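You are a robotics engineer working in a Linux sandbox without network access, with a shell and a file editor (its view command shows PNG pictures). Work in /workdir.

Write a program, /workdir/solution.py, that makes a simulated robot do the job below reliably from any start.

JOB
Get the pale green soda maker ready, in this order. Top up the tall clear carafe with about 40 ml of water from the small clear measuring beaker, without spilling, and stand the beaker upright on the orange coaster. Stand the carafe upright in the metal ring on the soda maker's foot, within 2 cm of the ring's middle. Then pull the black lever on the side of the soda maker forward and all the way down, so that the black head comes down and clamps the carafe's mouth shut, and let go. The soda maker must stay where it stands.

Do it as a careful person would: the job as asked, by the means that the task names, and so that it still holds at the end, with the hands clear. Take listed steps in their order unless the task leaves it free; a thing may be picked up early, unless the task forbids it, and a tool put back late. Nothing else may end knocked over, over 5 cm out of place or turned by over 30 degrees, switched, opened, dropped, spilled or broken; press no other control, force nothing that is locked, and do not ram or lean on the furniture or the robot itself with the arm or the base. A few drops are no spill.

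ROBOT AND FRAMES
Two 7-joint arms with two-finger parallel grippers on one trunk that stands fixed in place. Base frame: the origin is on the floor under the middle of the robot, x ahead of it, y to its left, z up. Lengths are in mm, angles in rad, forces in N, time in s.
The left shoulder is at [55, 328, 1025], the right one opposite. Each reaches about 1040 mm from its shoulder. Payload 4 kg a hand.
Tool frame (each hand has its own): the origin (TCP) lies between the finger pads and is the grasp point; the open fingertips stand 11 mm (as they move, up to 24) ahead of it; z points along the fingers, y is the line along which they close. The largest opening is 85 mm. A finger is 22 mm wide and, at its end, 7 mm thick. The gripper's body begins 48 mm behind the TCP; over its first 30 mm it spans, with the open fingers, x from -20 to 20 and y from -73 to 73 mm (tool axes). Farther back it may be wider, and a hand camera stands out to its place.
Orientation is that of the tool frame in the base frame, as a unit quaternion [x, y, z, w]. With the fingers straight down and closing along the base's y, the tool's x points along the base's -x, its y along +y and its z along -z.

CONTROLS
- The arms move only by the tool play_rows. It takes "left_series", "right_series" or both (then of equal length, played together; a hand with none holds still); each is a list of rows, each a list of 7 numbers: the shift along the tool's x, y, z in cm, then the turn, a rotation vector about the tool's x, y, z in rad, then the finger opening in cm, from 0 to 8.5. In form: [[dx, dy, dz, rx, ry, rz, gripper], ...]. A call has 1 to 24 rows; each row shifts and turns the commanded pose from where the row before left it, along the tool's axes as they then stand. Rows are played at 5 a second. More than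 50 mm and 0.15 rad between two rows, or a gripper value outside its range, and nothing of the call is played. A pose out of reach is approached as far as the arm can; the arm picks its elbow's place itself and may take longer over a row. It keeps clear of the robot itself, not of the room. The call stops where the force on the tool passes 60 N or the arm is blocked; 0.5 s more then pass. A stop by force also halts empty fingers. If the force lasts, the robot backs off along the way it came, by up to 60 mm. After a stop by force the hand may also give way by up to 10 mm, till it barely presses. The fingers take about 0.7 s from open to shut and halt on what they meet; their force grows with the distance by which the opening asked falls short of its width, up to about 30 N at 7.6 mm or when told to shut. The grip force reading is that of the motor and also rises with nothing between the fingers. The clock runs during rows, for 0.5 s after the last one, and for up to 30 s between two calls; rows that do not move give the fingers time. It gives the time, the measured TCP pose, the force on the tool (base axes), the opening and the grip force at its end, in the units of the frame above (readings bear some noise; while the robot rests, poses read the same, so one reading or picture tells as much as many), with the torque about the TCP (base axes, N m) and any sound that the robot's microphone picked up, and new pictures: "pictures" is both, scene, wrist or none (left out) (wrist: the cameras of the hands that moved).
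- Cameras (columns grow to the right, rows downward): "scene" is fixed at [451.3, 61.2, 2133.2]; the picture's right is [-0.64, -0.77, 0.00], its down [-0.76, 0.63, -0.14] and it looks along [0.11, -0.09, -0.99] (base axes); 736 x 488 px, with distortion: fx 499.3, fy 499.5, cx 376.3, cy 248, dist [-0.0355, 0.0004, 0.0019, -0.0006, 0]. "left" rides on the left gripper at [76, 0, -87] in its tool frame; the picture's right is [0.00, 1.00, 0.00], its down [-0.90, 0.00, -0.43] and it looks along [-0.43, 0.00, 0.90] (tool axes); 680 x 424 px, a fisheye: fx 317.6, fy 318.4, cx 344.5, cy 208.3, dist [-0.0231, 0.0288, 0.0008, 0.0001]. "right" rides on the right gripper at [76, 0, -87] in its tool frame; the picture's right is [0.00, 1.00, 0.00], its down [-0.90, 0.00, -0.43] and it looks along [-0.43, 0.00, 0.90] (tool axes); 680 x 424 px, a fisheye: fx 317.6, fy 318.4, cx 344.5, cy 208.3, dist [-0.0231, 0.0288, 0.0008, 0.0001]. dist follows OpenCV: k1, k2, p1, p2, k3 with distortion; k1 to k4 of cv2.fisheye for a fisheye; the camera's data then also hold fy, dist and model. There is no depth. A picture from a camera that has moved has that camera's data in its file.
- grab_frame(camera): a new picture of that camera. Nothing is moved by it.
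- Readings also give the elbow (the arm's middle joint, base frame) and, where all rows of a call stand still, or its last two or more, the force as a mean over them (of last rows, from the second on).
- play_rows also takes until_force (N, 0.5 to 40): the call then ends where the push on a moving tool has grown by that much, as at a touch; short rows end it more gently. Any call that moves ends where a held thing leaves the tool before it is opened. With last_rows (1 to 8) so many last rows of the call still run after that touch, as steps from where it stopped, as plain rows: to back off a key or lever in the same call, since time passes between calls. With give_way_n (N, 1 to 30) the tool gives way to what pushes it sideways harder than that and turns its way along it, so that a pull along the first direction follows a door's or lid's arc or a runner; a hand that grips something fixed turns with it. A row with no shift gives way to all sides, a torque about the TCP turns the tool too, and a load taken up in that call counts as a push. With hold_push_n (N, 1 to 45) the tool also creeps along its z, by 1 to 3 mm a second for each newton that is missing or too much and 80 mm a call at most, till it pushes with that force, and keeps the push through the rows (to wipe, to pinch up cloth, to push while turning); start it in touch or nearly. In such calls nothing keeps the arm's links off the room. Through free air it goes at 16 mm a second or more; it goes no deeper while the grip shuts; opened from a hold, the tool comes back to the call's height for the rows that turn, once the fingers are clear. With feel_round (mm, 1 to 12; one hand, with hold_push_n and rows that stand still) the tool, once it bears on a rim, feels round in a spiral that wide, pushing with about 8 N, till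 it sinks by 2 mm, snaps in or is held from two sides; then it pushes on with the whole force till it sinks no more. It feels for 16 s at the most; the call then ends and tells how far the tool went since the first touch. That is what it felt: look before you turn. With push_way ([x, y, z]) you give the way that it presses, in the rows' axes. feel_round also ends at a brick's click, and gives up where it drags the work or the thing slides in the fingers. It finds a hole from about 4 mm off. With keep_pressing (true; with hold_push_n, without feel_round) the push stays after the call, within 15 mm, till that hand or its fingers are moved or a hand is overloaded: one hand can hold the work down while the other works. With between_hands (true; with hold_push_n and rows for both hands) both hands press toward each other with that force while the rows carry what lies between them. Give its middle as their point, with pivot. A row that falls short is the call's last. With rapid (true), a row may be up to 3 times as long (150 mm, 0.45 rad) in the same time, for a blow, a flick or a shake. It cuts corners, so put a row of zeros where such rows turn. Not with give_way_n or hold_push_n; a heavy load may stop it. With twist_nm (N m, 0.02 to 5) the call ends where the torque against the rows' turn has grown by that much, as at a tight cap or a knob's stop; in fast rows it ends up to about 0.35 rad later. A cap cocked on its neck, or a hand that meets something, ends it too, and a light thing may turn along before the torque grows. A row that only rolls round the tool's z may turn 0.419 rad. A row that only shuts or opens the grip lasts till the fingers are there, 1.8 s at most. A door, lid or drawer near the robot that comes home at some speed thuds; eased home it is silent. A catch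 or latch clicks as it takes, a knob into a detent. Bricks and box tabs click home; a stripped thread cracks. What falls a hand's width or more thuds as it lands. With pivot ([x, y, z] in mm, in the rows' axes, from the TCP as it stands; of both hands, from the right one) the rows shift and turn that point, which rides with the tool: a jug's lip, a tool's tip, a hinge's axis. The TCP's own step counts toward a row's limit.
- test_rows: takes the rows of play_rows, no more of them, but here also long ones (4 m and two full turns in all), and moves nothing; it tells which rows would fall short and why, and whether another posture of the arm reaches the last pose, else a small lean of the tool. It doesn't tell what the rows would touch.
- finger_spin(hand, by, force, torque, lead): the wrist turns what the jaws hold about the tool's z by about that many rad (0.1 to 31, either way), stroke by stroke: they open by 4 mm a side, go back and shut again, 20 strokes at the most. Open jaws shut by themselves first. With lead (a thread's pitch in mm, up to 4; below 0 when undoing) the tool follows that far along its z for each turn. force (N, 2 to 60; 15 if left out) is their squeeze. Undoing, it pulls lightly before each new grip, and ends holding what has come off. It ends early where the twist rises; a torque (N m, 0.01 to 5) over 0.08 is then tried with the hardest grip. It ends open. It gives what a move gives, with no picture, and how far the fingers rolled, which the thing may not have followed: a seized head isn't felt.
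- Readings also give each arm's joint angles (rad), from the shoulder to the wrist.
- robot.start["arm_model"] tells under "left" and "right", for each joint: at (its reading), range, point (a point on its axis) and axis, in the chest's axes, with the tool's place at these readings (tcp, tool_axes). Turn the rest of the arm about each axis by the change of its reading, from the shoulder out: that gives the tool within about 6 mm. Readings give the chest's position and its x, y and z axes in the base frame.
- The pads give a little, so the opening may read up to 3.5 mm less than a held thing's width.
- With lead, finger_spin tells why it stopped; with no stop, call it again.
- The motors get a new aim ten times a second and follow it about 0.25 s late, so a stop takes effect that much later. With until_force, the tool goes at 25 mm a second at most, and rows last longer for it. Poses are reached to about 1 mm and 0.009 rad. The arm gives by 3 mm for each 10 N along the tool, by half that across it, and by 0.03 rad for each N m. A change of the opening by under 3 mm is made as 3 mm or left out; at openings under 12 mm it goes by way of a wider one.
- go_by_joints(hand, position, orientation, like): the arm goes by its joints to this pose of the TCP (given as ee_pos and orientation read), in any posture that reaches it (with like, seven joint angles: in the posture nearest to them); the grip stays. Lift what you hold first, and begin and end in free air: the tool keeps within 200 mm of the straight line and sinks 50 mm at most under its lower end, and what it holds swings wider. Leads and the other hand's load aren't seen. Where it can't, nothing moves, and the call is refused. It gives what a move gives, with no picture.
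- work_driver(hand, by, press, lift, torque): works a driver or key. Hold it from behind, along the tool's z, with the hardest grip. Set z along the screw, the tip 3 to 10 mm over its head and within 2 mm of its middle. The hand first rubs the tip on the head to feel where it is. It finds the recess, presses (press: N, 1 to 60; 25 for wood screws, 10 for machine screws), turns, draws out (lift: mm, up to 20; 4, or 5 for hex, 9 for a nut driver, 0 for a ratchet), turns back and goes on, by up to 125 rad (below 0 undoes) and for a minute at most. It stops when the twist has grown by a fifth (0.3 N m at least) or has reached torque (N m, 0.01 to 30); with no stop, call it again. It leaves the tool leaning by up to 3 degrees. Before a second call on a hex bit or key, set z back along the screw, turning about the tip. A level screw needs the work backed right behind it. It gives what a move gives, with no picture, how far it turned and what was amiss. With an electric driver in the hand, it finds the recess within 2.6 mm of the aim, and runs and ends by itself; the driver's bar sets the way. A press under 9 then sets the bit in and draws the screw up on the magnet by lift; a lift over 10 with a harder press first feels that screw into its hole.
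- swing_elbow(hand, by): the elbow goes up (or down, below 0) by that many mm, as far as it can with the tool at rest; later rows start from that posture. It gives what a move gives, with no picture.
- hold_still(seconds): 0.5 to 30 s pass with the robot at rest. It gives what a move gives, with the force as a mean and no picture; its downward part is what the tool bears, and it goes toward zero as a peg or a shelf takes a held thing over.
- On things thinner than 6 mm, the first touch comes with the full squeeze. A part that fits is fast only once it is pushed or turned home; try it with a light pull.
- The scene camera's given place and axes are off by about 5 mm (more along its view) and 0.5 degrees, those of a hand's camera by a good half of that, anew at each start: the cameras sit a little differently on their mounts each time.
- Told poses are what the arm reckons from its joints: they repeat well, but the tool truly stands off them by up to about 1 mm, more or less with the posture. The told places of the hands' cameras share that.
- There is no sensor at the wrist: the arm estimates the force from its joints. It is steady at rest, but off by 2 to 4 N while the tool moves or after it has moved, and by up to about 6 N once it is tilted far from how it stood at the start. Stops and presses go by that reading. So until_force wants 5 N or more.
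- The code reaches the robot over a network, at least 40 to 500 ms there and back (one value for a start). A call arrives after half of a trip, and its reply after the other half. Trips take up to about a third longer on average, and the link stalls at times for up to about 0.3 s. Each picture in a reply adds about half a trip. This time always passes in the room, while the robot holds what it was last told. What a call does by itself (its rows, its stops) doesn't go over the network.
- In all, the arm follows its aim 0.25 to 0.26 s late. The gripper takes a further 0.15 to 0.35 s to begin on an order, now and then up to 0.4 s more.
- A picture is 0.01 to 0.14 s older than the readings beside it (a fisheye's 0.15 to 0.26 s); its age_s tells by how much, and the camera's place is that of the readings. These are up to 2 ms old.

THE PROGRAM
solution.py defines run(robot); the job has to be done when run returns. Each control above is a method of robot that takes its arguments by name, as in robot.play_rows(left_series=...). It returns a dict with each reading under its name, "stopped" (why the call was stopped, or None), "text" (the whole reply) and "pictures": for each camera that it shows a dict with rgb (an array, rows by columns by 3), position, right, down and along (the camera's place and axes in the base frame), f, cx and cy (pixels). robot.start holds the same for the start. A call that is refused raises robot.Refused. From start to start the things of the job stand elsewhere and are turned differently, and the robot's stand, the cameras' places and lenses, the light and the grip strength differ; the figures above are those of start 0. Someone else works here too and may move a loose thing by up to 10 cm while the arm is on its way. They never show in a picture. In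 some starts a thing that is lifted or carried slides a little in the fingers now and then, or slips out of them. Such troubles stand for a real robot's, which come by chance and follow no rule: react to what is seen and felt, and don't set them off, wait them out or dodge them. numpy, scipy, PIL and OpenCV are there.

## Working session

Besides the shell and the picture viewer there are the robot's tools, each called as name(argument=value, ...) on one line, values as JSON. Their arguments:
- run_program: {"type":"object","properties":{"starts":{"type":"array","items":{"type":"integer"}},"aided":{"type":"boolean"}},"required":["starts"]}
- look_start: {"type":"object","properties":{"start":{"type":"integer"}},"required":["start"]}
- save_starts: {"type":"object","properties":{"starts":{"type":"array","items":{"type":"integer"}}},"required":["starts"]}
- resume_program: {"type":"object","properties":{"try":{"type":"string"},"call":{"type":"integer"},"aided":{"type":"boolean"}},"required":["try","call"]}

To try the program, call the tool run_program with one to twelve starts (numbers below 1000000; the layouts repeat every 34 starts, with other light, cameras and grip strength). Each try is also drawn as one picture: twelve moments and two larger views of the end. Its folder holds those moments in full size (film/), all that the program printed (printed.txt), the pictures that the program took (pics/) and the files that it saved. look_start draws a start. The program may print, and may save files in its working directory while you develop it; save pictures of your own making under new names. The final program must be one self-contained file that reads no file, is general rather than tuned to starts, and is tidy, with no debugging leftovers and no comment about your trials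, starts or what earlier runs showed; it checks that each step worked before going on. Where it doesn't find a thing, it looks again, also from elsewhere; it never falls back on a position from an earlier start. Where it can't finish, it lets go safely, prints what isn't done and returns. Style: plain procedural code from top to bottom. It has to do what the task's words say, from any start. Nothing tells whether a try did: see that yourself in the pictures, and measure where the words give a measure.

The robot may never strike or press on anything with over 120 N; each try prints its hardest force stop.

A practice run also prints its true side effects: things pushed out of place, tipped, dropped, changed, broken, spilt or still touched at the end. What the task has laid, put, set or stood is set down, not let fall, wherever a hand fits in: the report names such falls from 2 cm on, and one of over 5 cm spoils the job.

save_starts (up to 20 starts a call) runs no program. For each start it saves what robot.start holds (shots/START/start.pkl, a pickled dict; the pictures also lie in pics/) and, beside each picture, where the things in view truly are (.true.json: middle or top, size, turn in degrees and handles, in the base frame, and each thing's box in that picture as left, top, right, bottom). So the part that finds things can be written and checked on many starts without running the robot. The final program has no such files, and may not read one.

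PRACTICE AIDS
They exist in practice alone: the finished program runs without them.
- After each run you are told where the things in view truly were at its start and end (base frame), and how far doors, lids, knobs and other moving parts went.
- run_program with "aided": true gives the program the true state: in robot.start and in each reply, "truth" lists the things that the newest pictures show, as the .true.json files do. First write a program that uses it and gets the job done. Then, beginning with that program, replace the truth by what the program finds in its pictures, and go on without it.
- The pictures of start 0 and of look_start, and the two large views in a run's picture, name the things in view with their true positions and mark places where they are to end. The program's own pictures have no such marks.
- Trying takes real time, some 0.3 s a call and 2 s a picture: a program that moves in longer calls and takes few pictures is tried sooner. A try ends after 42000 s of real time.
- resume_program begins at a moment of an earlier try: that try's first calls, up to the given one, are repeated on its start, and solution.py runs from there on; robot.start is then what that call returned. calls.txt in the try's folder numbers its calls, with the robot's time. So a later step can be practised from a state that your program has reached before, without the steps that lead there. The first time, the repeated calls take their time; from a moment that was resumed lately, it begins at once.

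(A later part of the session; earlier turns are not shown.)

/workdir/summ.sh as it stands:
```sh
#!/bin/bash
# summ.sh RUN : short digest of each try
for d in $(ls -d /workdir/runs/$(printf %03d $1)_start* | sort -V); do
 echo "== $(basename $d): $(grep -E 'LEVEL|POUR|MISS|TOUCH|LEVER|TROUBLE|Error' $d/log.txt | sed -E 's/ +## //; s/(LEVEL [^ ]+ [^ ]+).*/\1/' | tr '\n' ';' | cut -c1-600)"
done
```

run_program(starts=[0,12,18,23,16,30,7,9], aided=true)

```text
start 0: the program did not end by itself; ended at 68 s after 28 calls; force stops 0; side effects: none; picture: runs/016_start0/film.png
truly, at the start (base frame, mm): small measuring beaker middle [492.0, 169.0, 945.0], turned -48.0 degrees; soda carafe middle [469.0, 42.0, 1007.0], turned -118.0 degrees; cork coaster middle [816.0, 136.0, 913.0], turned -27.0 degrees; soda maker stand top [705.0, -60.0, 926.0], turned -90.0 degrees; soda maker clamp lever middle [720.0, -114.0, 1268.0], turned to 0.1 degrees (shut 0.0, open 85.0); strawberry middle [500.0, -388.0, 929.0], turned -154.0 degrees; strawberry middle [531.0, -347.0, 929.0], turned 86.0 degrees; blue berry dish middle [530.0, -370.0, 921.0], turned 90.0 degrees; strawberry middle [554.0, -380.0, 930.0], turned -29.0 degrees; yellow pasta dish middle [565.0, 320.0, 936.0], turned 90.0 degrees; white milk pitcher middle [520.0, -150.0, 972.0], turned -90.0 degrees; pasta die ring middle [639.0, 320.0, 1035.0], turned to 60.0 degrees (shut 0.0, open 60.0); pasta maker start button middle [651.0, 275.0, 1123.0], slid to -0.0 (shut 0.0, open 3.0); blender speed dial middle [667.0, -370.0, 995.0], turned to 0.0 degrees (shut 0.0, open 120.0); blender jug middle [760.0, -395.0, 1163.0], turned -90.0 degrees; blender lid middle [760.0, -370.0, 1272.0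], turned -90.0 degrees
truly, at the end (base frame, mm): small measuring beaker middle [492.0, 169.0, 945.0], turned -48.0 degrees; soda carafe middle [469.0, 42.0, 1007.0], turned -118.0 degrees; cork coaster middle [816.0, 136.0, 913.0], turned -27.0 degrees; soda maker stand top [705.0, -60.0, 926.0], turned -90.0 degrees; soda maker clamp lever middle [720.0, -114.0, 1268.0], turned to 0.1 degrees (shut 0.0, open 85.0); pasta maker start button middle [651.0, 275.0, 1123.0], slid to -0.0 (shut 0.0, open 3.0); white milk pitcher middle [520.0, -150.0, 972.0], turned -90.0 degrees; pasta die ring middle [639.0, 320.0, 1035.0], turned to 60.0 degrees (shut 0.0, open 60.0); yellow pasta dish middle [565.0, 320.0, 936.0], turned 90.0 degrees; soda maker head middle [705.0, -60.0, 1182.0], slid to 0.2 (shut 0.0, open 53.0); strawberry middle [531.0, -347.0, 929.0], turned 86.0 degrees; strawberry middle [500.0, -388.0, 929.0], turned -154.0 degrees; blue berry dish middle [530.0, -370.0, 921.0], turned 90.0 degrees; soda maker gas button middle [730.0, -60.0, 1274.0], slid to -0.0 (shut 0.0, open 8.0); strawberry middle [554.0, -380.0, 930.0], turned -29.0 degrees; blender speed dial middle [667.0, -370.0, 995.0], turned to 0.0 degrees (shut 0.0, open 120.0)
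truly, parts that move: soda maker clamp lever turns from 0 (shut) to 85 (open) degrees: 0.1 at the start, 0.1 to 0.1 on the way, 0.1 at the end; pasta die ring turns from 0 (shut) to 60 (open) degrees: 60 at the start, 60 to 60 on the way, 60 at the end; pasta maker start button slides from 0 (shut) to 3 (open) mm: -0 at the start, -0 to -0 on the way, -0 at the end; blender speed dial turns from 0 (shut) to 120 (open) degrees: 0 at the start, 0 to 0 on the way, 0 at the end; soda maker head slides from 0 (shut) to 53 (open) mm: 0.2 at the start, 0.2 to 0.2 on the way, 0.2 at the end; soda maker gas button slides from 0 (shut) to 8 (open) mm: -0 at the start, -0 to -0 on the way, -0 at the end; pasta maker lid turns from 0 (shut) to 98 (open) degrees: -0 at the start, -0 to -0 on the way, -0 at the end

start 12: the program ran to its end; ended at 462 s after 198 calls; force stops 0; side effects: none; picture: runs/016_start12/film.png
truly, at the start (base frame, mm): small measuring beaker middle [585.0, -33.0, 945.0], turned 174.0 degrees; soda carafe middle [533.0, 88.0, 1007.0], turned -45.0 degrees; cork coaster middle [758.0, 91.0, 913.0], turned 29.0 degrees; soda maker stand top [755.0, -60.0, 926.0], turned -90.0 degrees; soda maker clamp lever middle [770.0, -114.0, 1268.0], turned to 0.1 degrees (shut 0.0, open 85.0); strawberry middle [550.0, -388.0, 929.0], turned -154.0 degrees; strawberry middle [581.0, -347.0, 929.0], turned 86.0 degrees; blue berry dish middle [580.0, -370.0, 921.0], turned 90.0 degrees; strawberry middle [604.0, -380.0, 930.0], turned -29.0 degrees; white milk pitcher middle [570.0, -150.0, 972.0], turned -90.0 degrees; yellow pasta dish middle [615.0, 320.0, 936.0], turned 90.0 degrees; pasta die ring middle [689.0, 320.0, 1035.0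], turned to 60.0 degrees (shut 0.0, open 60.0); pasta maker start button middle [701.0, 275.0, 1123.0], slid to -0.0 (shut 0.0, open 3.0); blender speed dial middle [717.0, -370.0, 995.0], turned to 0.0 degrees (shut 0.0, open 120.0); flour crock middle [610.0, 660.0, 965.0], turned -90.0 degrees; blender jug middle [810.0, -395.0, 1163.0], turned -90.0 degrees
truly, at the end (base frame, mm): small measuring beaker middle [777.0, 92.0, 951.0], turned -176.0 degrees; soda carafe middle [754.0, -59.0, 1023.0], turned -76.0 degrees; cork coaster middle [758.0, 91.0, 913.0], turned 29.0 degrees; soda maker clamp lever middle [732.0, -113.0, 1235.0], turned to 84.9 degrees (shut 0.0, open 85.0); soda maker head middle [753.0, -59.0, 1130.0], slid to 51.9 (shut 0.0, open 53.0); soda maker gas button middle [778.0, -60.0, 1274.0], slid to -0.0 (shut 0.0, open 8.0); white milk pitcher middle [570.0, -150.0, 972.0], turned -90.0 degrees; soda maker middle [798.0, -60.0, 1086.0], turned -91.0 degrees; pasta maker start button middle [701.0, 275.0, 1123.0], slid to -0.0 (shut 0.0, open 3.0); pasta die ring middle [689.0, 320.0, 1035.0], turned to 60.0 degrees (shut 0.0, open 60.0); blender lid middle [810.0, -370.0, 1272.0], turned -90.0 degrees; blender jug middle [810.0, -395.0, 1163.0], turned -90.0 degrees; blender speed dial middle [717.0, -370.0, 995.0], turned to 0.0 degrees (shut 0.0, open 120.0); blender drive middle [810.0, -370.0, 1056.0], turned to 0.0 degrees (shut 0.0, open 180.0); pasta maker lid middle [857.0, 320.0, 1183.0], turned to -0.0 degrees (shut 0.0, open 98.0); strawberry middle [604.0, -380.0, 930.0], turned -29.0 degrees
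truly, parts that move: soda maker clamp lever turns from 0 (shut) to 85 (open) degrees: 0.1 at the start, 0.1 to 84.9 on the way, 84.9 at the end; pasta die ring turns from 0 (shut) to 60 (open) degrees: 60 at the start, 60 to 60 on the way, 60 at the end; pasta maker start button slides from 0 (shut) to 3 (open) mm: -0 at the start, -0 to -0 on the way, -0 at the end; blender speed dial turns from 0 (shut) to 120 (open) degrees: 0 at the start, 0 to 0 on the way, 0 at the end; soda maker head slides from 0 (shut) to 53 (open) mm: 0.2 at the start, 0.2 to 51.9 on the way, 51.9 at the end; soda maker gas button slides from 0 (shut) to 8 (open) mm: -0 at the start, -0 to -0 on the way, -0 at the end; pasta maker lid turns from 0 (shut) to 98 (open) degrees: -0 at the start, -0 to -0 on the way, -0 at the end; food tub top drawer slides from 0 (shut) to 445 (open) mm: 0 at the start, 0 to 0 on the way, 0 at the end
Done: about 40 ml added, beaker on the coaster, carafe clamped in the ring.

start 18: the program did not end by itself; ended at 66 s after 28 calls; force stops 0; side effects: none; picture: runs/016_start18/film.png
truly, at the start (base frame, mm): small measuring beaker middle [540.0, 220.0, 945.0], turned 180.0 degrees; soda carafe middle [500.0, 110.0, 1007.0], turned -157.0 degrees; cork coaster middle [722.0, 179.0, 913.0], turned 103.0 degrees; soda maker stand top [705.0, -10.0, 926.0], turned -90.0 degrees; soda maker clamp lever middle [720.0, -64.0, 1268.0], turned to 0.1 degrees (shut 0.0, open 85.0); strawberry middle [500.0, -338.0, 929.0], turned -154.0 degrees; strawberry middle [531.0, -297.0, 929.0], turned 86.0 degrees; blue berry dish middle [530.0, -320.0, 921.0], turned 90.0 degrees; strawberry middle [554.0, -330.0, 930.0], turned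 -29.0 degrees; yellow pasta dish middle [565.0, 370.0, 936.0], turned 90.0 degrees; pasta maker start button middle [651.0, 325.0, 1123.0], slid to -0.0 (shut 0.0, open 3.0); pasta die ring middle [639.0, 370.0, 1035.0], turned to 60.0 degrees (shut 0.0, open 60.0); white milk pitcher middle [520.0, -100.0, 972.0], turned -90.0 degrees; blender speed dial middle [667.0, -320.0, 995.0], turned to 0.0 degrees (shut 0.0, open 120.0); blender jug middle [760.0, -345.0, 1163.0], turned -90.0 degrees; blender lid middle [760.0, -320.0, 1272.0], turned -90.0 degrees
truly, at the end (base frame, mm): small measuring beaker middle [540.0, 220.0, 945.0], turned 180.0 degrees; soda carafe middle [500.0, 110.0, 1007.0], turned -157.0 degrees; cork coaster middle [722.0, 179.0, 913.0], turned 103.0 degrees; soda maker stand top [705.0, -10.0, 926.0], turned -90.0 degrees; soda maker clamp lever middle [720.0, -64.0, 1268.0], turned to 0.1 degrees (shut 0.0, open 85.0); pasta maker start button middle [651.0, 325.0, 1123.0], slid to -0.0 (shut 0.0, open 3.0); white milk pitcher middle [520.0, -100.0, 972.0], turned -90.0 degrees; pasta die ring middle [639.0, 370.0, 1035.0], turned to 60.0 degrees (shut 0.0, open 60.0); strawberry middle [531.0, -297.0, 929.0], turned 86.0 degrees; strawberry middle [500.0, -338.0, 929.0], turned -154.0 degrees; yellow pasta dish middle [565.0, 370.0, 936.0], turned 90.0 degrees; blue berry dish middle [530.0, -320.0, 921.0], turned 90.0 degrees; strawberry middle [554.0, -330.0, 930.0], turned -29.0 degrees; blender speed dial middle [667.0, -320.0, 995.0], turned to 0.0 degrees (shut 0.0, open 120.0); blender lid middle [760.0, -320.0, 1272.0], turned -90.0 degrees; soda maker head middle [705.0, -10.0, 1182.0], slid to 0.2 (shut 0.0, open 53.0)
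truly, parts that move: soda maker clamp lever turns from 0 (shut) to 85 (open) degrees: 0.1 at the start, 0.1 to 0.1 on the way, 0.1 at the end; pasta maker start button slides from 0 (shut) to 3 (open) mm: -0 at the start, -0 to -0 on the way, -0 at the end; pasta die ring turns from 0 (shut) to 60 (open) degrees: 60 at the start, 60 to 60 on the way, 60 at the end; blender speed dial turns from 0 (shut) to 120 (open) degrees: 0 at the start, 0 to 0 on the way, 0 at the end; soda maker head slides from 0 (shut) to 53 (open) mm: 0.2 at the start, 0.2 to 0.2 on the way, 0.2 at the end; soda maker gas button slides from 0 (shut) to 8 (open) mm: -0 at the start, -0 to -0 on the way, -0 at the end; pasta maker lid turns from 0 (shut) to 98 (open) degrees: -0 at the start, -0 to -0 on the way, -0 at the end

start 23: the program ran to its end; ended at 890 s after 330 calls; force stops 0; side effects: egg measure tipped; spilled 22 ml or g; something was spilt; picture: runs/016_start23/film.png
truly, at the start (base frame, mm): small measuring beaker middle [600.0, 237.0, 945.0], turned -10.0 degrees; soda carafe middle [588.0, 112.0, 1007.0], turned -51.0 degrees; cork coaster middle [911.0, 125.0, 913.0], turned -13.0 degrees; soda maker stand top [805.0, -10.0, 926.0], turned -90.0 degrees; soda maker clamp lever middle [820.0, -64.0, 1268.0], turned to 0.1 degrees (shut 0.0, open 85.0); strawberry middle [600.0, -338.0, 929.0], turned -154.0 degrees; strawberry middle [631.0, -297.0, 929.0], turned 86.0 degrees; blue berry dish middle [630.0, -320.0, 921.0], turned 90.0 degrees; strawberry middle [654.0, -330.0, 930.0], turned -29.0 degrees; yellow pasta dish middle [665.0, 370.0, 936.0], turned 90.0 degrees; white milk pitcher middle [620.0, -100.0, 972.0], turned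 -90.0 degrees; pasta maker start button middle [751.0, 325.0, 1123.0], slid to -0.0 (shut 0.0, open 3.0); pasta die ring middle [739.0, 370.0, 1035.0], turned to 60.0 degrees (shut 0.0, open 60.0); blender speed dial middle [767.0, -320.0, 995.0], turned to 0.0 degrees (shut 0.0, open 120.0)
truly, at the end (base frame, mm): small measuring beaker middle [779.0, 60.0, 938.0], turned 103.0 degrees; soda carafe middle [588.0, 112.0, 1007.0], turned -51.0 degrees; cork coaster middle [911.0, 125.0, 913.0], turned -13.0 degrees; soda maker stand top [805.0, -10.0, 926.0], turned -90.0 degrees; soda maker clamp lever middle [820.0, -64.0, 1268.0], turned to 0.1 degrees (shut 0.0, open 85.0); pasta maker start button middle [751.0, 325.0, 1123.0], slid to -0.0 (shut 0.0, open 3.0); white milk pitcher middle [620.0, -100.0, 972.0], turned -90.0 degrees; strawberry middle [600.0, -338.0, 929.0], turned -154.0 degrees; pasta die ring middle [739.0, 370.0, 1035.0], turned to 60.0 degrees (shut 0.0, open 60.0); soda maker head middle [805.0, -10.0, 1182.0], slid to 0.2 (shut 0.0, open 53.0); strawberry middle [631.0, -297.0, 929.0], turned 86.0 degrees; blue berry dish middle [630.0, -320.0, 921.0], turned 90.0 degrees; yellow pasta dish middle [665.0, 370.0, 936.0], turned 90.0 degrees; strawberry middle [654.0, -330.0, 930.0], turned -29.0 degrees; soda maker gas button middle [830.0, -10.0, 1274.0], slid to -0.0 (shut 0.0, open 8.0); blender speed dial middle [767.0, -320.0, 995.0], turned to 0.0 degrees (shut 0.0, open 120.0)
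truly, parts that move: soda maker clamp lever turns from 0 (shut) to 85 (open) degrees: 0.1 at the start, 0.1 to 0.1 on the way, 0.1 at the end; pasta maker start button slides from 0 (shut) to 3 (open) mm: -0 at the start, -0 to -0 on the way, -0 at the end; pasta die ring turns from 0 (shut) to 60 (open) degrees: 60 at the start, 60 to 60 on the way, 60 at the end; blender speed dial turns from 0 (shut) to 120 (open) degrees: 0 at the start, 0 to 0 on the way, 0 at the end; soda maker head slides from 0 (shut) to 53 (open) mm: 0.2 at the start, 0.2 to 0.2 on the way, 0.2 at the end; soda maker gas button slides from 0 (shut) to 8 (open) mm: -0 at the start, -0 to -0 on the way, -0 at the end; pasta maker lid turns from 0 (shut) to 98 (open) degrees: -0 at the start, -0 to -0 on the way, -0 at the end; cutlery top drawer slides from 0 (shut) to 445 (open) mm: 0 at the start, 0 to 0 on the way, 0 at the end
Looking again, because there is no room for the hand
Looking again, because the beaker slipped out of the fingers
Looking again, because the beaker was not found
Looking again, because the beaker was not found
Looking again, because the beaker was not found
Looking again, because the beaker was not found
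eply = note(S.robot.go_by_joints(hand=hand, position=pose[:3, 3].tolist(), like=q.tolist(),
                 ~~~~~~~~~~~~~~~~~~~~^^^^^^^^^^^^^^^^^^^^^^^^^^^^^^^^^^^^^^^^^^^^^^^^^^^^^^^^^^^
                                      orientation=Rotation.from_matrix(pose[:3, :3]).as_quat().tolist()))
                                      ^^^^^^^^^^^^^^^^^^^^^^^^^^^^^^^^^^^^^^^^^^^^^^^^^^^^^^^^^^^^^^^^^^
  File "solution.py", line 1279, in call
    if self.count > MAX_CALLS: raise RuntimeError('dev bail-out')
                               ^^^^^^^^^^^^^^^^^^^^^^^^^^^^^^^^^^
RuntimeError: dev bail-out

start 16: the program ran to its end; ended at 708 s after 334 calls; force stops 0; side effects: soda carafe is still touched; picture: runs/016_start16/film.png
truly, at the start (base frame, mm): small measuring beaker middle [640.0, 170.0, 945.0], turned 180.0 degrees; soda carafe middle [626.0, 80.0, 1007.0], turned -8.0 degrees; cork coaster middle [828.0, 112.0, 913.0], turned 63.0 degrees; soda maker clamp lever middle [820.0, -114.0, 1268.0], turned to 0.1 degrees (shut 0.0, open 85.0); strawberry middle [600.0, -388.0, 929.0], turned -154.0 degrees; strawberry middle [631.0, -347.0, 929.0], turned 86.0 degrees; blue berry dish middle [630.0, -370.0, 921.0], turned 90.0 degrees; white milk pitcher middle [620.0, -150.0, 972.0], turned -90.0 degrees; strawberry middle [654.0, -380.0, 930.0], turned -29.0 degrees; yellow pasta dish middle [665.0, 320.0, 936.0], turned 90.0 degrees; pasta die ring middle [739.0, 320.0, 1035.0], turned to 60.0 degrees (shut 0.0, open 60.0); pasta maker start button middle [751.0, 275.0, 1123.0], slid to -0.0 (shut 0.0, open 3.0); blender speed dial middle [767.0, -370.0, 995.0], turned to 0.0 degrees (shut 0.0, open 120.0)
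truly, at the end (base frame, mm): small measuring beaker middle [805.0, 111.0, 951.0], turned 0.0 degrees; soda carafe middle [804.0, -60.0, 1035.0], turned -25.0 degrees; cork coaster middle [828.0, 112.0, 913.0], turned 63.0 degrees; soda maker clamp lever middle [820.0, -114.0, 1268.0], turned to 0.1 degrees (shut 0.0, open 85.0); soda maker head middle [805.0, -60.0, 1182.0], slid to 0.2 (shut 0.0, open 53.0); soda maker middle [850.0, -60.0, 1086.0], turned -90.0 degrees; soda maker gas button middle [830.0, -60.0, 1274.0], slid to -0.0 (shut 0.0, open 8.0); white milk pitcher middle [620.0, -150.0, 972.0], turned -90.0 degrees; strawberry middle [631.0, -347.0, 929.0], turned 86.0 degrees; blender speed dial middle [767.0, -370.0, 995.0], turned to 0.0 degrees (shut 0.0, open 120.0); strawberry middle [654.0, -380.0, 930.0], turned -29.0 degrees; blue berry dish middle [630.0, -370.0, 921.0], turned 90.0 degrees; blender jug middle [860.0, -395.0, 1163.0], turned -90.0 degrees; strawberry middle [600.0, -388.0, 929.0], turned -154.0 degrees; blender drive middle [860.0, -370.0, 1056.0], turned to 0.0 degrees (shut 0.0, open 180.0); blender lid middle [860.0, -370.0, 1272.0], turned -90.0 degrees
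truly, parts that move: soda maker clamp lever turns from 0 (shut) to 85 (open) degrees: 0.1 at the start, 0.1 to 0.1 on the way, 0.1 at the end; pasta die ring turns from 0 (shut) to 60 (open) degrees: 60 at the start, 60 to 60 on the way, 60 at the end; pasta maker start button slides from 0 (shut) to 3 (open) mm: -0 at the start, -0 to -0 on the way, -0 at the end; blender speed dial turns from 0 (shut) to 120 (open) degrees: 0 at the start, 0 to 0 on the way, 0 at the end; soda maker head slides from 0 (shut) to 53 (open) mm: 0.2 at the start, 0.2 to 0.2 on the way, 0.2 at the end; soda maker gas button slides from 0 (shut) to 8 (open) mm: -0 at the start, -0 to -0 on the way, -0 at the end; pasta maker lid turns from 0 (shut) to 98 (open) degrees: -0 at the start, -0 to -0 on the way, -0 at the end; cutlery top drawer slides from 0 (shut) to 445 (open) mm: 0 at the start, 0 to 0 on the way, 0 at the end
Looking again, because the beaker slipped out of the fingers
Looking again, because the coaster is not seen as it stood
 line 932, in lower
    slide('left', raised(down, 12), 6)
    ~~~~~^^^^^^^^^^^^^^^^^^^^^^^^^^^^^
  File "solution.py", line 211, in slide
    return play(hand, steps(S.aim[hand], pose, shift, 0.08), **options)
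  File "solution.py", line 200, in play
    reply = note(S.robot.play_rows(**{hand + '_series': rows}, **options))
                 ~~~~~~~~~~~~~~~~~^^^^^^^^^^^^^^^^^^^^^^^^^^^^^^^^^^^^^^^
  File "solution.py", line 1279, in call
    if self.count > MAX_CALLS: raise RuntimeError('dev bail-out')
                               ^^^^^^^^^^^^^^^^^^^^^^^^^^^^^^^^^^
RuntimeError: dev bail-out

start 30: the program ran to its end; ended at 543 s after 253 calls; force stops 0; side effects: none; picture: runs/016_start30/film.png
truly, at the start (base frame, mm): small measuring beaker middle [632.0, 160.0, 945.0], turned 39.0 degrees; soda carafe middle [614.0, 0.0, 1007.0], turned -34.0 degrees; cork coaster middle [797.0, 105.0, 913.0], turned 120.0 degrees; soda maker stand top [755.0, -60.0, 926.0], turned -90.0 degrees; soda maker clamp lever middle [770.0, -114.0, 1268.0], turned to 0.1 degrees (shut 0.0, open 85.0); strawberry middle [550.0, -388.0, 929.0], turned -154.0 degrees; strawberry middle [581.0, -347.0, 929.0], turned 86.0 degrees; blue berry dish middle [580.0, -370.0, 921.0], turned 90.0 degrees; strawberry middle [604.0, -380.0, 930.0], turned -29.0 degrees; white milk pitcher middle [570.0, -150.0, 972.0], turned -90.0 degrees; yellow pasta dish middle [615.0, 320.0, 936.0], turned 90.0 degrees; pasta die ring middle [689.0, 320.0, 1035.0], turned to 60.0 degrees (shut 0.0, open 60.0); pasta maker start button middle [701.0, 275.0, 1123.0], slid to -0.0 (shut 0.0, open 3.0); blender speed dial middle [717.0, -370.0, 995.0], turned to 0.0 degrees (shut 0.0, open 120.0); flour crock middle [610.0, 660.0, 965.0], turned -90.0 degrees; blender jug middle [810.0, -395.0, 1163.0], turned -90.0 degrees
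truly, at the end (base frame, mm): small measuring beaker middle [816.0, 105.0, 951.0], turned -179.0 degrees; soda carafe middle [751.0, -61.0, 1023.0], turned -50.0 degrees; cork coaster middle [797.0, 105.0, 913.0], turned 120.0 degrees; soda maker clamp lever middle [730.0, -114.0, 1235.0], turned to 84.9 degrees (shut 0.0, open 85.0); soda maker head middle [752.0, -60.0, 1130.0], slid to 51.9 (shut 0.0, open 53.0); soda maker gas button middle [777.0, -61.0, 1274.0], slid to -0.0 (shut 0.0, open 8.0); white milk pitcher middle [570.0, -150.0, 972.0], turned -90.0 degrees; soda maker middle [797.0, -61.0, 1086.0], turned -91.0 degrees; pasta maker start button middle [701.0, 275.0, 1123.0], slid to -0.0 (shut 0.0, open 3.0); pasta die ring middle [689.0, 320.0, 1035.0], turned to 60.0 degrees (shut 0.0, open 60.0); blender lid middle [810.0, -370.0, 1272.0], turned -90.0 degrees; blender speed dial middle [717.0, -370.0, 995.0], turned to 0.0 degrees (shut 0.0, open 120.0); blender jug middle [810.0, -395.0, 1163.0], turned -90.0 degrees; strawberry middle [581.0, -347.0, 929.0], turned 86.0 degrees; blender drive middle [810.0, -370.0, 1056.0], turned to 0.0 degrees (shut 0.0, open 180.0); pasta maker lid middle [857.0, 320.0, 1183.0], turned to -0.0 degrees (shut 0.0, open 98.0)
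truly, parts that move: soda maker clamp lever turns from 0 (shut) to 85 (open) degrees: 0.1 at the start, 0.1 to 85 on the way, 84.9 at the end; pasta die ring turns from 0 (shut) to 60 (open) degrees: 60 at the start, 60 to 60 on the way, 60 at the end; pasta maker start button slides from 0 (shut) to 3 (open) mm: -0 at the start, -0 to -0 on the way, -0 at the end; blender speed dial turns from 0 (shut) to 120 (open) degrees: 0 at the start, 0 to 0 on the way, 0 at the end; soda maker head slides from 0 (shut) to 53 (open) mm: 0.2 at the start, 0.2 to 51.9 on the way, 51.9 at the end; soda maker gas button slides from 0 (shut) to 8 (open) mm: -0 at the start, -0 to -0 on the way, -0 at the end; pasta maker lid turns from 0 (shut) to 98 (open) degrees: -0 at the start, -0 to -0 on the way, -0 at the end; cutlery top drawer slides from 0 (shut) to 445 (open) mm: 0 at the start, 0 to 0 on the way, 0 at the end
Looking again, because the beaker has been moved
Done: about 39 ml added, beaker on the coaster, carafe clamped in the ring.

start 7: the program ran to its end; ended at 847 s after 290 calls; force stops 0; side effects: none; picture: runs/016_start7/film.png
truly, at the start (base frame, mm): small measuring beaker middle [592.0, 231.0, 945.0], turned 14.0 degrees; soda carafe middle [555.0, 118.0, 1007.0], turned 159.0 degrees; cork coaster middle [830.0, 149.0, 913.0], turned -119.0 degrees; soda maker stand top [755.0, -10.0, 926.0], turned -90.0 degrees; soda maker clamp lever middle [770.0, -64.0, 1268.0], turned to 0.1 degrees (shut 0.0, open 85.0); strawberry middle [550.0, -338.0, 929.0], turned -154.0 degrees; strawberry middle [581.0, -297.0, 929.0], turned 86.0 degrees; blue berry dish middle [580.0, -320.0, 921.0], turned 90.0 degrees; strawberry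 middle [604.0, -330.0, 930.0], turned -29.0 degrees; yellow pasta dish middle [615.0, 370.0, 936.0], turned 90.0 degrees; pasta maker start button middle [701.0, 325.0, 1123.0], slid to -0.0 (shut 0.0, open 3.0); pasta die ring middle [689.0, 370.0, 1035.0], turned to 60.0 degrees (shut 0.0, open 60.0); white milk pitcher middle [570.0, -100.0, 972.0], turned -90.0 degrees; blender speed dial middle [717.0, -320.0, 995.0], turned to 0.0 degrees (shut 0.0, open 120.0); blender jug middle [810.0, -345.0, 1163.0], turned -90.0 degrees
truly, at the end (base frame, mm): small measuring beaker middle [592.0, 231.0, 945.0], turned 14.0 degrees; soda carafe middle [548.0, 111.0, 1007.0], turned 160.0 degrees; cork coaster middle [830.0, 149.0, 913.0], turned -119.0 degrees; soda maker stand top [755.0, -10.0, 926.0], turned -90.0 degrees; soda maker clamp lever middle [770.0, -64.0, 1268.0], turned to 0.1 degrees (shut 0.0, open 85.0); white milk pitcher middle [570.0, -100.0, 972.0], turned -90.0 degrees; strawberry middle [550.0, -338.0, 929.0], turned -154.0 degrees; strawberry middle [581.0, -297.0, 929.0], turned 86.0 degrees; blue berry dish middle [580.0, -320.0, 921.0], turned 90.0 degrees; strawberry middle [604.0, -330.0, 930.0], turned -29.0 degrees; pasta maker start button middle [701.0, 325.0, 1123.0], slid to -0.0 (shut 0.0, open 3.0); blender speed dial middle [717.0, -320.0, 995.0], turned to 0.0 degrees (shut 0.0, open 120.0); blender lid middle [810.0, -320.0, 1272.0], turned -90.0 degrees; blender jug middle [810.0, -345.0, 1163.0], turned -90.0 degrees; pasta die ring middle [689.0, 370.0, 1035.0], turned to 60.0 degrees (shut 0.0, open 60.0); soda maker head middle [755.0, -10.0, 1182.0], slid to 0.2 (shut 0.0, open 53.0)
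truly, parts that move: soda maker clamp lever turns from 0 (shut) to 85 (open) degrees: 0.1 at the start, 0.1 to 0.1 on the way, 0.1 at the end; pasta maker start button slides from 0 (shut) to 3 (open) mm: -0 at the start, -0 to -0 on the way, -0 at the end; pasta die ring turns from 0 (shut) to 60 (open) degrees: 60 at the start, 60 to 60 on the way, 60 at the end; blender speed dial turns from 0 (shut) to 120 (open) degrees: 0 at the start, 0 to 0 on the way, 0 at the end; soda maker head slides from 0 (shut) to 53 (open) mm: 0.2 at the start, 0.2 to 0.2 on the way, 0.2 at the end; soda maker gas button slides from 0 (shut) to 8 (open) mm: -0 at the start, -0 to -0 on the way, -0 at the end; pasta maker lid turns from 0 (shut) to 98 (open) degrees: -0 at the start, -0 to -0 on the way, -0 at the end; blender drive turns from 0 (shut) to 180 (open) degrees: 0 at the start, 0 to 0 on the way, 0 at the end
Looking again, because there is no clear way for the hand
Looking again, because there is no clear way for the hand
Looking again, because there is no clear way for the hand
Looking again, because there is no clear way for the hand
Looking again, because there is no clear way for the hand
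Looking again, because there is no clear way for the hand
Looking again, because there is no clear way for the hand
Looking again, because there is no clear way for the hand
Not done: top up the carafe, stand the beaker on the coaster, stand the carafe in the ring, pull the lever down

start 9: the program ran to its end; ended at 429 s after 194 calls; force stops 0; side effects: none; picture: runs/016_start9/film.png
truly, at the start (base frame, mm): small measuring beaker middle [516.0, 177.0, 945.0], turned -3.0 degrees; soda carafe middle [583.0, -9.0, 1007.0], turned 81.0 degrees; cork coaster middle [859.0, 135.0, 913.0], turned -168.0 degrees; soda maker stand top [755.0, -60.0, 926.0], turned -90.0 degrees; soda maker clamp lever middle [770.0, -114.0, 1268.0], turned to 0.1 degrees (shut 0.0, open 85.0); strawberry middle [550.0, -388.0, 929.0], turned -154.0 degrees; strawberry middle [581.0, -347.0, 929.0], turned 86.0 degrees; blue berry dish middle [580.0, -370.0, 921.0], turned 90.0 degrees; strawberry middle [604.0, -380.0, 930.0], turned -29.0 degrees; white milk pitcher middle [570.0, -150.0, 972.0], turned -90.0 degrees; yellow pasta dish middle [615.0, 320.0, 936.0], turned 90.0 degrees; pasta die ring middle [689.0, 320.0, 1035.0], turned to 60.0 degrees (shut 0.0, open 60.0); pasta maker start button middle [701.0, 275.0, 1123.0], slid to -0.0 (shut 0.0, open 3.0); blender speed dial middle [717.0, -370.0, 995.0], turned to 0.0 degrees (shut 0.0, open 120.0); flour crock middle [610.0, 660.0, 965.0], turned -90.0 degrees; blender jug middle [810.0, -395.0, 1163.0], turned -90.0 degrees
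truly, at the end (base frame, mm): small measuring beaker middle [878.0, 133.0, 951.0], turned -154.0 degrees; soda carafe middle [754.0, -58.0, 1023.0], turned 69.0 degrees; cork coaster middle [859.0, 135.0, 913.0], turned -168.0 degrees; soda maker clamp lever middle [734.0, -115.0, 1235.0], turned to 85.0 degrees (shut 0.0, open 85.0); soda maker head middle [754.0, -61.0, 1130.0], slid to 51.9 (shut 0.0, open 53.0); soda maker gas button middle [779.0, -61.0, 1274.0], slid to -0.0 (shut 0.0, open 8.0); white milk pitcher middle [570.0, -150.0, 972.0], turned -90.0 degrees; soda maker middle [799.0, -61.0, 1086.0], turned -90.0 degrees; pasta maker start button middle [701.0, 275.0, 1123.0], slid to -0.0 (shut 0.0, open 3.0); pasta die ring middle [689.0, 320.0, 1035.0], turned to 60.0 degrees (shut 0.0, open 60.0); blender lid middle [810.0, -370.0, 1272.0], turned -90.0 degrees; blender jug middle [810.0, -395.0, 1163.0], turned -90.0 degrees; blender speed dial middle [717.0, -370.0, 995.0], turned to 0.0 degrees (shut 0.0, open 120.0); strawberry middle [581.0, -347.0, 929.0], turned 86.0 degrees; pasta maker lid middle [857.0, 320.0, 1183.0], turned to -0.0 degrees (shut 0.0, open 98.0); strawberry middle [604.0, -380.0, 930.0], turned -29.0 degrees
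truly, parts that move: soda maker clamp lever turns from 0 (shut) to 85 (open) degrees: 0.1 at the start, 0.1 to 85 on the way, 85 at the end; pasta die ring turns from 0 (shut) to 60 (open) degrees: 60 at the start, 60 to 60 on the way, 60 at the end; pasta maker start button slides from 0 (shut) to 3 (open) mm: -0 at the start, -0 to -0 on the way, -0 at the end; blender speed dial turns from 0 (shut) to 120 (open) degrees: 0 at the start, 0 to 0 on the way, 0 at the end; soda maker head slides from 0 (shut) to 53 (open) mm: 0.2 at the start, 0.2 to 51.9 on the way, 51.9 at the end; soda maker gas button slides from 0 (shut) to 8 (open) mm: -0 at the start, -0 to -0 on the way, -0 at the end; pasta maker lid turns from 0 (shut) to 98 (open) degrees: -0 at the start, -0 to -0 on the way, -0 at the end; cutlery top drawer slides from 0 (shut) to 445 (open) mm: 0 at the start, 0 to 0 on the way, 0 at the end
Done: about 39 ml added, beaker on the coaster, carafe clamped in the ring.
```

```bash
cd /workdir; ./summ.sh 16; tail -4 runs/016_start0/log.txt | cut -c1-200; cat runs/016_start0/printed.txt | tail; tail -3 runs/016_start0/calls.txt; ls runs/016_start0; free -m; cat /sys/fs/cgroup/memory.events /sys/fs/cgroup/memory.max /sys/fs/cgroup/memory.peak 2>/dev/null; dmesg 2>/dev/null | tail -5
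```

```text
== 016_start0: 
== 016_start7: TROUBLE there is no clear way for the hand;TROUBLE there is no clear way for the hand;TROUBLE there is no clear way for the hand;TROUBLE there is no clear way for the hand;TROUBLE there is no clear way for the hand;TROUBLE there is no clear way for the hand;TROUBLE there is no clear way for the hand;TROUBLE there is no clear way for the hand;
== 016_start9: LEVEL 42.3(0.63) 10.0(0.10);POUR 20.7 67.4;LEVEL 21.4(0.79) 10.0(-0.00);TOUCH 0.8;TOUCH 2.8;MISS 2.0;MISS 1.9;LEVER 1.0;LEVER 84.0;
== 016_start12: LEVEL 38.6(0.39) 10.0(0.01);POUR 17.0 70.9;LEVEL 17.0(0.79) 19.9(0.15);TOUCH -0.1;TOUCH 1.0;MISS 3.5;MISS 1.1;LEVER 2.0;LEVER 86.0;
== 016_start16: LEVEL 42.0(0.56) 10.0(0.02);POUR 20.4 67.6;LEVEL 21.8(0.50) 10.8(-0.00);TROUBLE the beaker slipped out of the fingers;TROUBLE the coaster is not seen as it stood;TOUCH 1.2;    if self.count > MAX_CALLS: raise RuntimeError('dev bail-out');RuntimeError: dev bail-out;
== 016_start18: 
== 016_start23: LEVEL 38.8(0.61) 10.0(0.02);POUR 17.2 70.7;LEVEL 16.8(0.71) 20.6(0.10);TROUBLE there is no room for the hand;TROUBLE the beaker slipped out of the fingers;TROUBLE the beaker was not found;TROUBLE the beaker was not found;TROUBLE the beaker was not found;TROUBLE the beaker was not found;    if self.count > MAX_CALLS: raise RuntimeError('dev bail-out');RuntimeError: dev bail-out;
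== 016_start30: LEVEL 43.2(0.63) 10.0(-0.05);POUR 21.6 66.6;LEVEL 22.2(0.81) 27.7(-0.00);TOUCH 0.1;TOUCH -0.2;MISS 0.9;LEVER 1.0;TROUBLE the beaker has been moved;LEVER 0.0;LEVER 85.0;
26 t66.0 survey>hop  r [396.4, -227.3, 1235.7] q[-0.6, -0.3, 0.1, 2.2, -1.3, 1.4, 1.8] F[-0.1, 1.9, 0.3] gap 85.1
28 t-1.0 survey>look right
   ## survey maker [704, -60, 910] score 1.00 err [-1.5, 0.2, 0.0] yaw -0  1.00 0.27 0.19 0.16
   ## survey coaster [817, 136, 910] score 1.12 err [0.8, -0.2, 0.0] yaw 0  1.12 0.32 0.00 0.00
26 66.0 s go_by_joints
27 67.2 s hold_still
28 67.5 s grab_frame
calls.txt
film
film.png
log.txt
pics
printed.txt
solution.py
               total        used        free      shared  buff/cache   available
Mem:            3984         356        3644          13         206        3628
Swap:              0           0           0
```

```bash
cd /workdir && grep -E '## (held|LEVEL|POUR|TROUBLE|search)|STOP|>>|set_fingers.* l ' runs/016_start23/log.txt | cut -c1-165 | head -50
```

```text
31 t109.4 top_up>take_beaker>take>set_fingers>play  l [396.9, 293.8, 1233.9] q[-0.9, -0.2, 0.0, 2.1, -1.2, 1.5, 1.9] F[-0.7, 4.5, -1.8] gap 70.4
36 t128.0 top_up>take_beaker>take>set_fingers>play  l [623.9, 227.2, 1053.4] q[0.3, 0.8, 0.0, 0.6, 0.1, 1.8, -2.3] F[-0.2, 2.8, 0.2] gap 70.4
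42 t139.5 top_up>take_beaker>take>set_fingers>play  l [620.6, 234.9, 959.4] q[0.3, 0.8, 0.0, 0.9, 0.1, 1.6, -2.4] F[1.1, 1.9, 0.1] gap 51.5
   ## held beaker [627, 225, 930] score 0.45  slip [-6.5, 0.4, 4.5] [0.4, -7.1, -0.8] 
   ## held beaker [727, 154, 1009] score 0.55  slip [4.5, -0.3, -5.4] [-0.1, 6.6, -0.4] 
   STOP stopped in row 8 (left hand): the force on the tool changed by as much as was asked; the commanded pose now li
55 t171.2 top_up>take_beaker>put_aside>let_go>set_fingers>play  l [731.5, 148.4, 959.7] q[0.2, 0.9, -0.0, 0.7, -0.1, 1.3, 0.8] F[-0.7, 3.0, 1.2] gap 70.4
60 t179.2 top_up>take_beaker>take>set_fingers>play  l [724.8, 155.9, 1053.4] q[0.2, 0.9, -0.0, 0.4, -0.1, 1.6, 0.7] F[0.4, 2.5, -1.3] gap 70.4
62 t184.3 top_up>take_beaker>take>set_fingers>play  l [722.2, 150.9, 1052.9] q[0.3, 0.8, 0.0, 0.6, -0.0, 1.5, -0.1] F[0.3, 2.5, -1.6] gap 70.4
68 t195.6 top_up>take_beaker>take>set_fingers>play  l [731.7, 149.4, 960.0] q[0.3, 0.9, 0.0, 0.8, 0.0, 1.2, -0.1] F[1.1, 1.1, 0.3] gap 49.6
   ## held beaker [732, 149, 935] score 0.85 err [-0.1, -1.0, -0.4] yaw 0 slip [0.2, 0.2, 1.1] [0.3, -0.6, -0.1] 
   ## held beaker [469, 209, 1184] score 0.67 err [-0.8, -1.1, -1.3] yaw -0 slip [-0.7, 1.1, 0.9] [0.7, -0.9, 0.4] 
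   ## LEVEL 38.8(0.61) 10.0(0.02) 61.9(-0.21)
   ## held beaker [649, 86, 1136] score 0.56  slip [-1.5, -1.1, 1.1] [-0.8, -0.7, 0.1] 
   ## POUR 17.2 70.7
   ## held beaker [470, 209, 1181] score 0.62 err [0.3, -1.1, -1.0] yaw -0 slip [-1.7, 0.8, 3.8] [0.5, -0.4, -0.2] 
   ## LEVEL 16.8(0.71) 20.6(0.10) 23.5(-0.06)
   ## held beaker [721, 151, 1005] score 0.71 err [1.0, -0.5, 0.9] yaw 0 slip [0.6, -0.8, -0.9] [-0.5, 0.9, -0.3] 
   STOP stopped in row 6 (left hand): the force on the tool changed by as much as was asked; the commanded pose now li
132 t341.4 beaker_to_coaster>take_beaker>put_aside>let_go>set_fingers>play  l [731.5, 150.3, 972.2] q[0.3, 0.8, 0.0, 0.8, 0.1, 1.2, -0.3] F[0.6, 4.5, -0.7] gap 70.7
137 t350.5 beaker_to_coaster>take_beaker>take>set_fingers>play  l [721.2, 150.7, 1065.9] q[0.3, 0.8, 0.0, 0.6, 0.1, 1.5, -0.3] F[0.4, 2.9, -1.2] gap 70.7
139 t356.1 beaker_to_coaster>take_beaker>take>set_fingers>play  l [704.0, 156.4, 1044.6] q[0.3, 0.5, -0.0, 1.5, 0.0, 0.5, -0.0] F[0.7, 2.7, -1.4] gap 70.7
145 t367.4 beaker_to_coaster>take_beaker>take>set_fingers>play  l [727.2, 149.8, 959.4] q[0.3, 0.6, -0.0, 1.5, 0.0, 0.3, -0.0] F[0.3, 3.2, 0.4] gap 51.5
   ## held beaker [728, 149, 934] score 0.72 err [0.2, -0.6, 0.0] yaw -0 slip [0.3, 0.2, 1.0] [0.1, -0.0, -0.6] 
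   ## held beaker [858, 126, 991] score 0.58 err [5.0, -0.8, 0.4] yaw 3 slip [-0.0, 0.4, -0.5] [-0.4, 3.8, 1.0] 
   ## TROUBLE there is no room for the hand
   ## held beaker [726, 156, 998] score 0.57 err [1.3, -0.5, 4.9] yaw 2 slip [-0.6, -0.4, 0.0] [-0.5, -0.7, 0.8] 
   STOP stopped in row 8 (left hand): the force on the tool changed by as much as was asked; the commanded pose now li
179 t454.8 beaker_to_coaster>take_beaker>put_aside>let_go>set_fingers>play  l [750.1, 150.9, 960.6] q[0.3, 0.7, 0.0, 1.4, 0.0, 0.5, -0.1] F[0.3, 4.4, -0.3] gap 70.1
184 t464.3 beaker_to_coaster>take_beaker>take>set_fingers>play  l [727.6, 155.6, 1047.5] q[0.3, 0.5, 0.0, 1.3, 0.0, 0.7, -0.1] F[-0.2, 2.6, -0.4] gap 70.1
186 t467.5 beaker_to_coaster>take_beaker>take>set_fingers>play  l [721.8, 158.1, 1045.0] q[0.2, 0.5, -0.0, 1.4, -0.1, 0.6, 0.1] F[1.3, 2.6, -0.4] gap 70.1
192 t478.8 beaker_to_coaster>take_beaker>take>set_fingers>play  l [746.3, 150.8, 959.3] q[0.2, 0.6, -0.0, 1.5, -0.1, 0.4, 0.1] F[0.4, 3.5, -0.9] gap 51.5
   ## held beaker [746, 150, 935] score 0.77 err [-0.6, -0.5, -0.1] yaw -0 slip [0.2, 0.3, 0.5] [0.2, -0.3, -0.8] 
   STOP stopped (left hand): the held thing left the tool; the commanded pose is now the measured one
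   >> stopped (left hand): the held thing left the tool; the commanded pose is now the measured one
   ## TROUBLE the beaker slipped out of the fingers
198 t491.4 back_off>set_fingers>play  l [843.7, 127.0, 1142.2] q[0.3, 0.9, 0.0, 0.4, 0.2, 1.3, -0.3] F[0.9, 2.4, 0.3] gap 84.8
   ## TROUBLE the beaker was not found
229 t578.7 back_off>set_fingers>play  l [400.2, 263.3, 1342.4] q[-0.6, -0.4, 0.1, 1.8, -1.1, 1.4, 1.4] F[2.0, 2.0, -2.5] gap 84.8
   ## TROUBLE the beaker was not found
260 t672.5 back_off>set_fingers>play  l [414.9, 316.4, 1344.0] q[-0.9, -0.2, 0.0, 1.7, -1.2, 1.7, 1.6] F[0.9, 3.2, -2.5] gap 84.8
   ## TROUBLE the beaker was not found
290 t773.7 back_off>set_fingers>play  l [367.6, 288.1, 1345.7] q[-0.9, -0.4, 0.1, 1.9, -1.2, 1.7, 1.5] F[0.6, 4.2, -3.0] gap 84.8
   ## TROUBLE the beaker was not found
322 t870.1 back_off>set_fingers>play  l [422.6, 277.0, 1341.8] q[-0.7, -0.3, 0.0, 1.7, -1.2, 1.5, 1.4] F[1.4, 4.6, -3.0] gap 84.8
```

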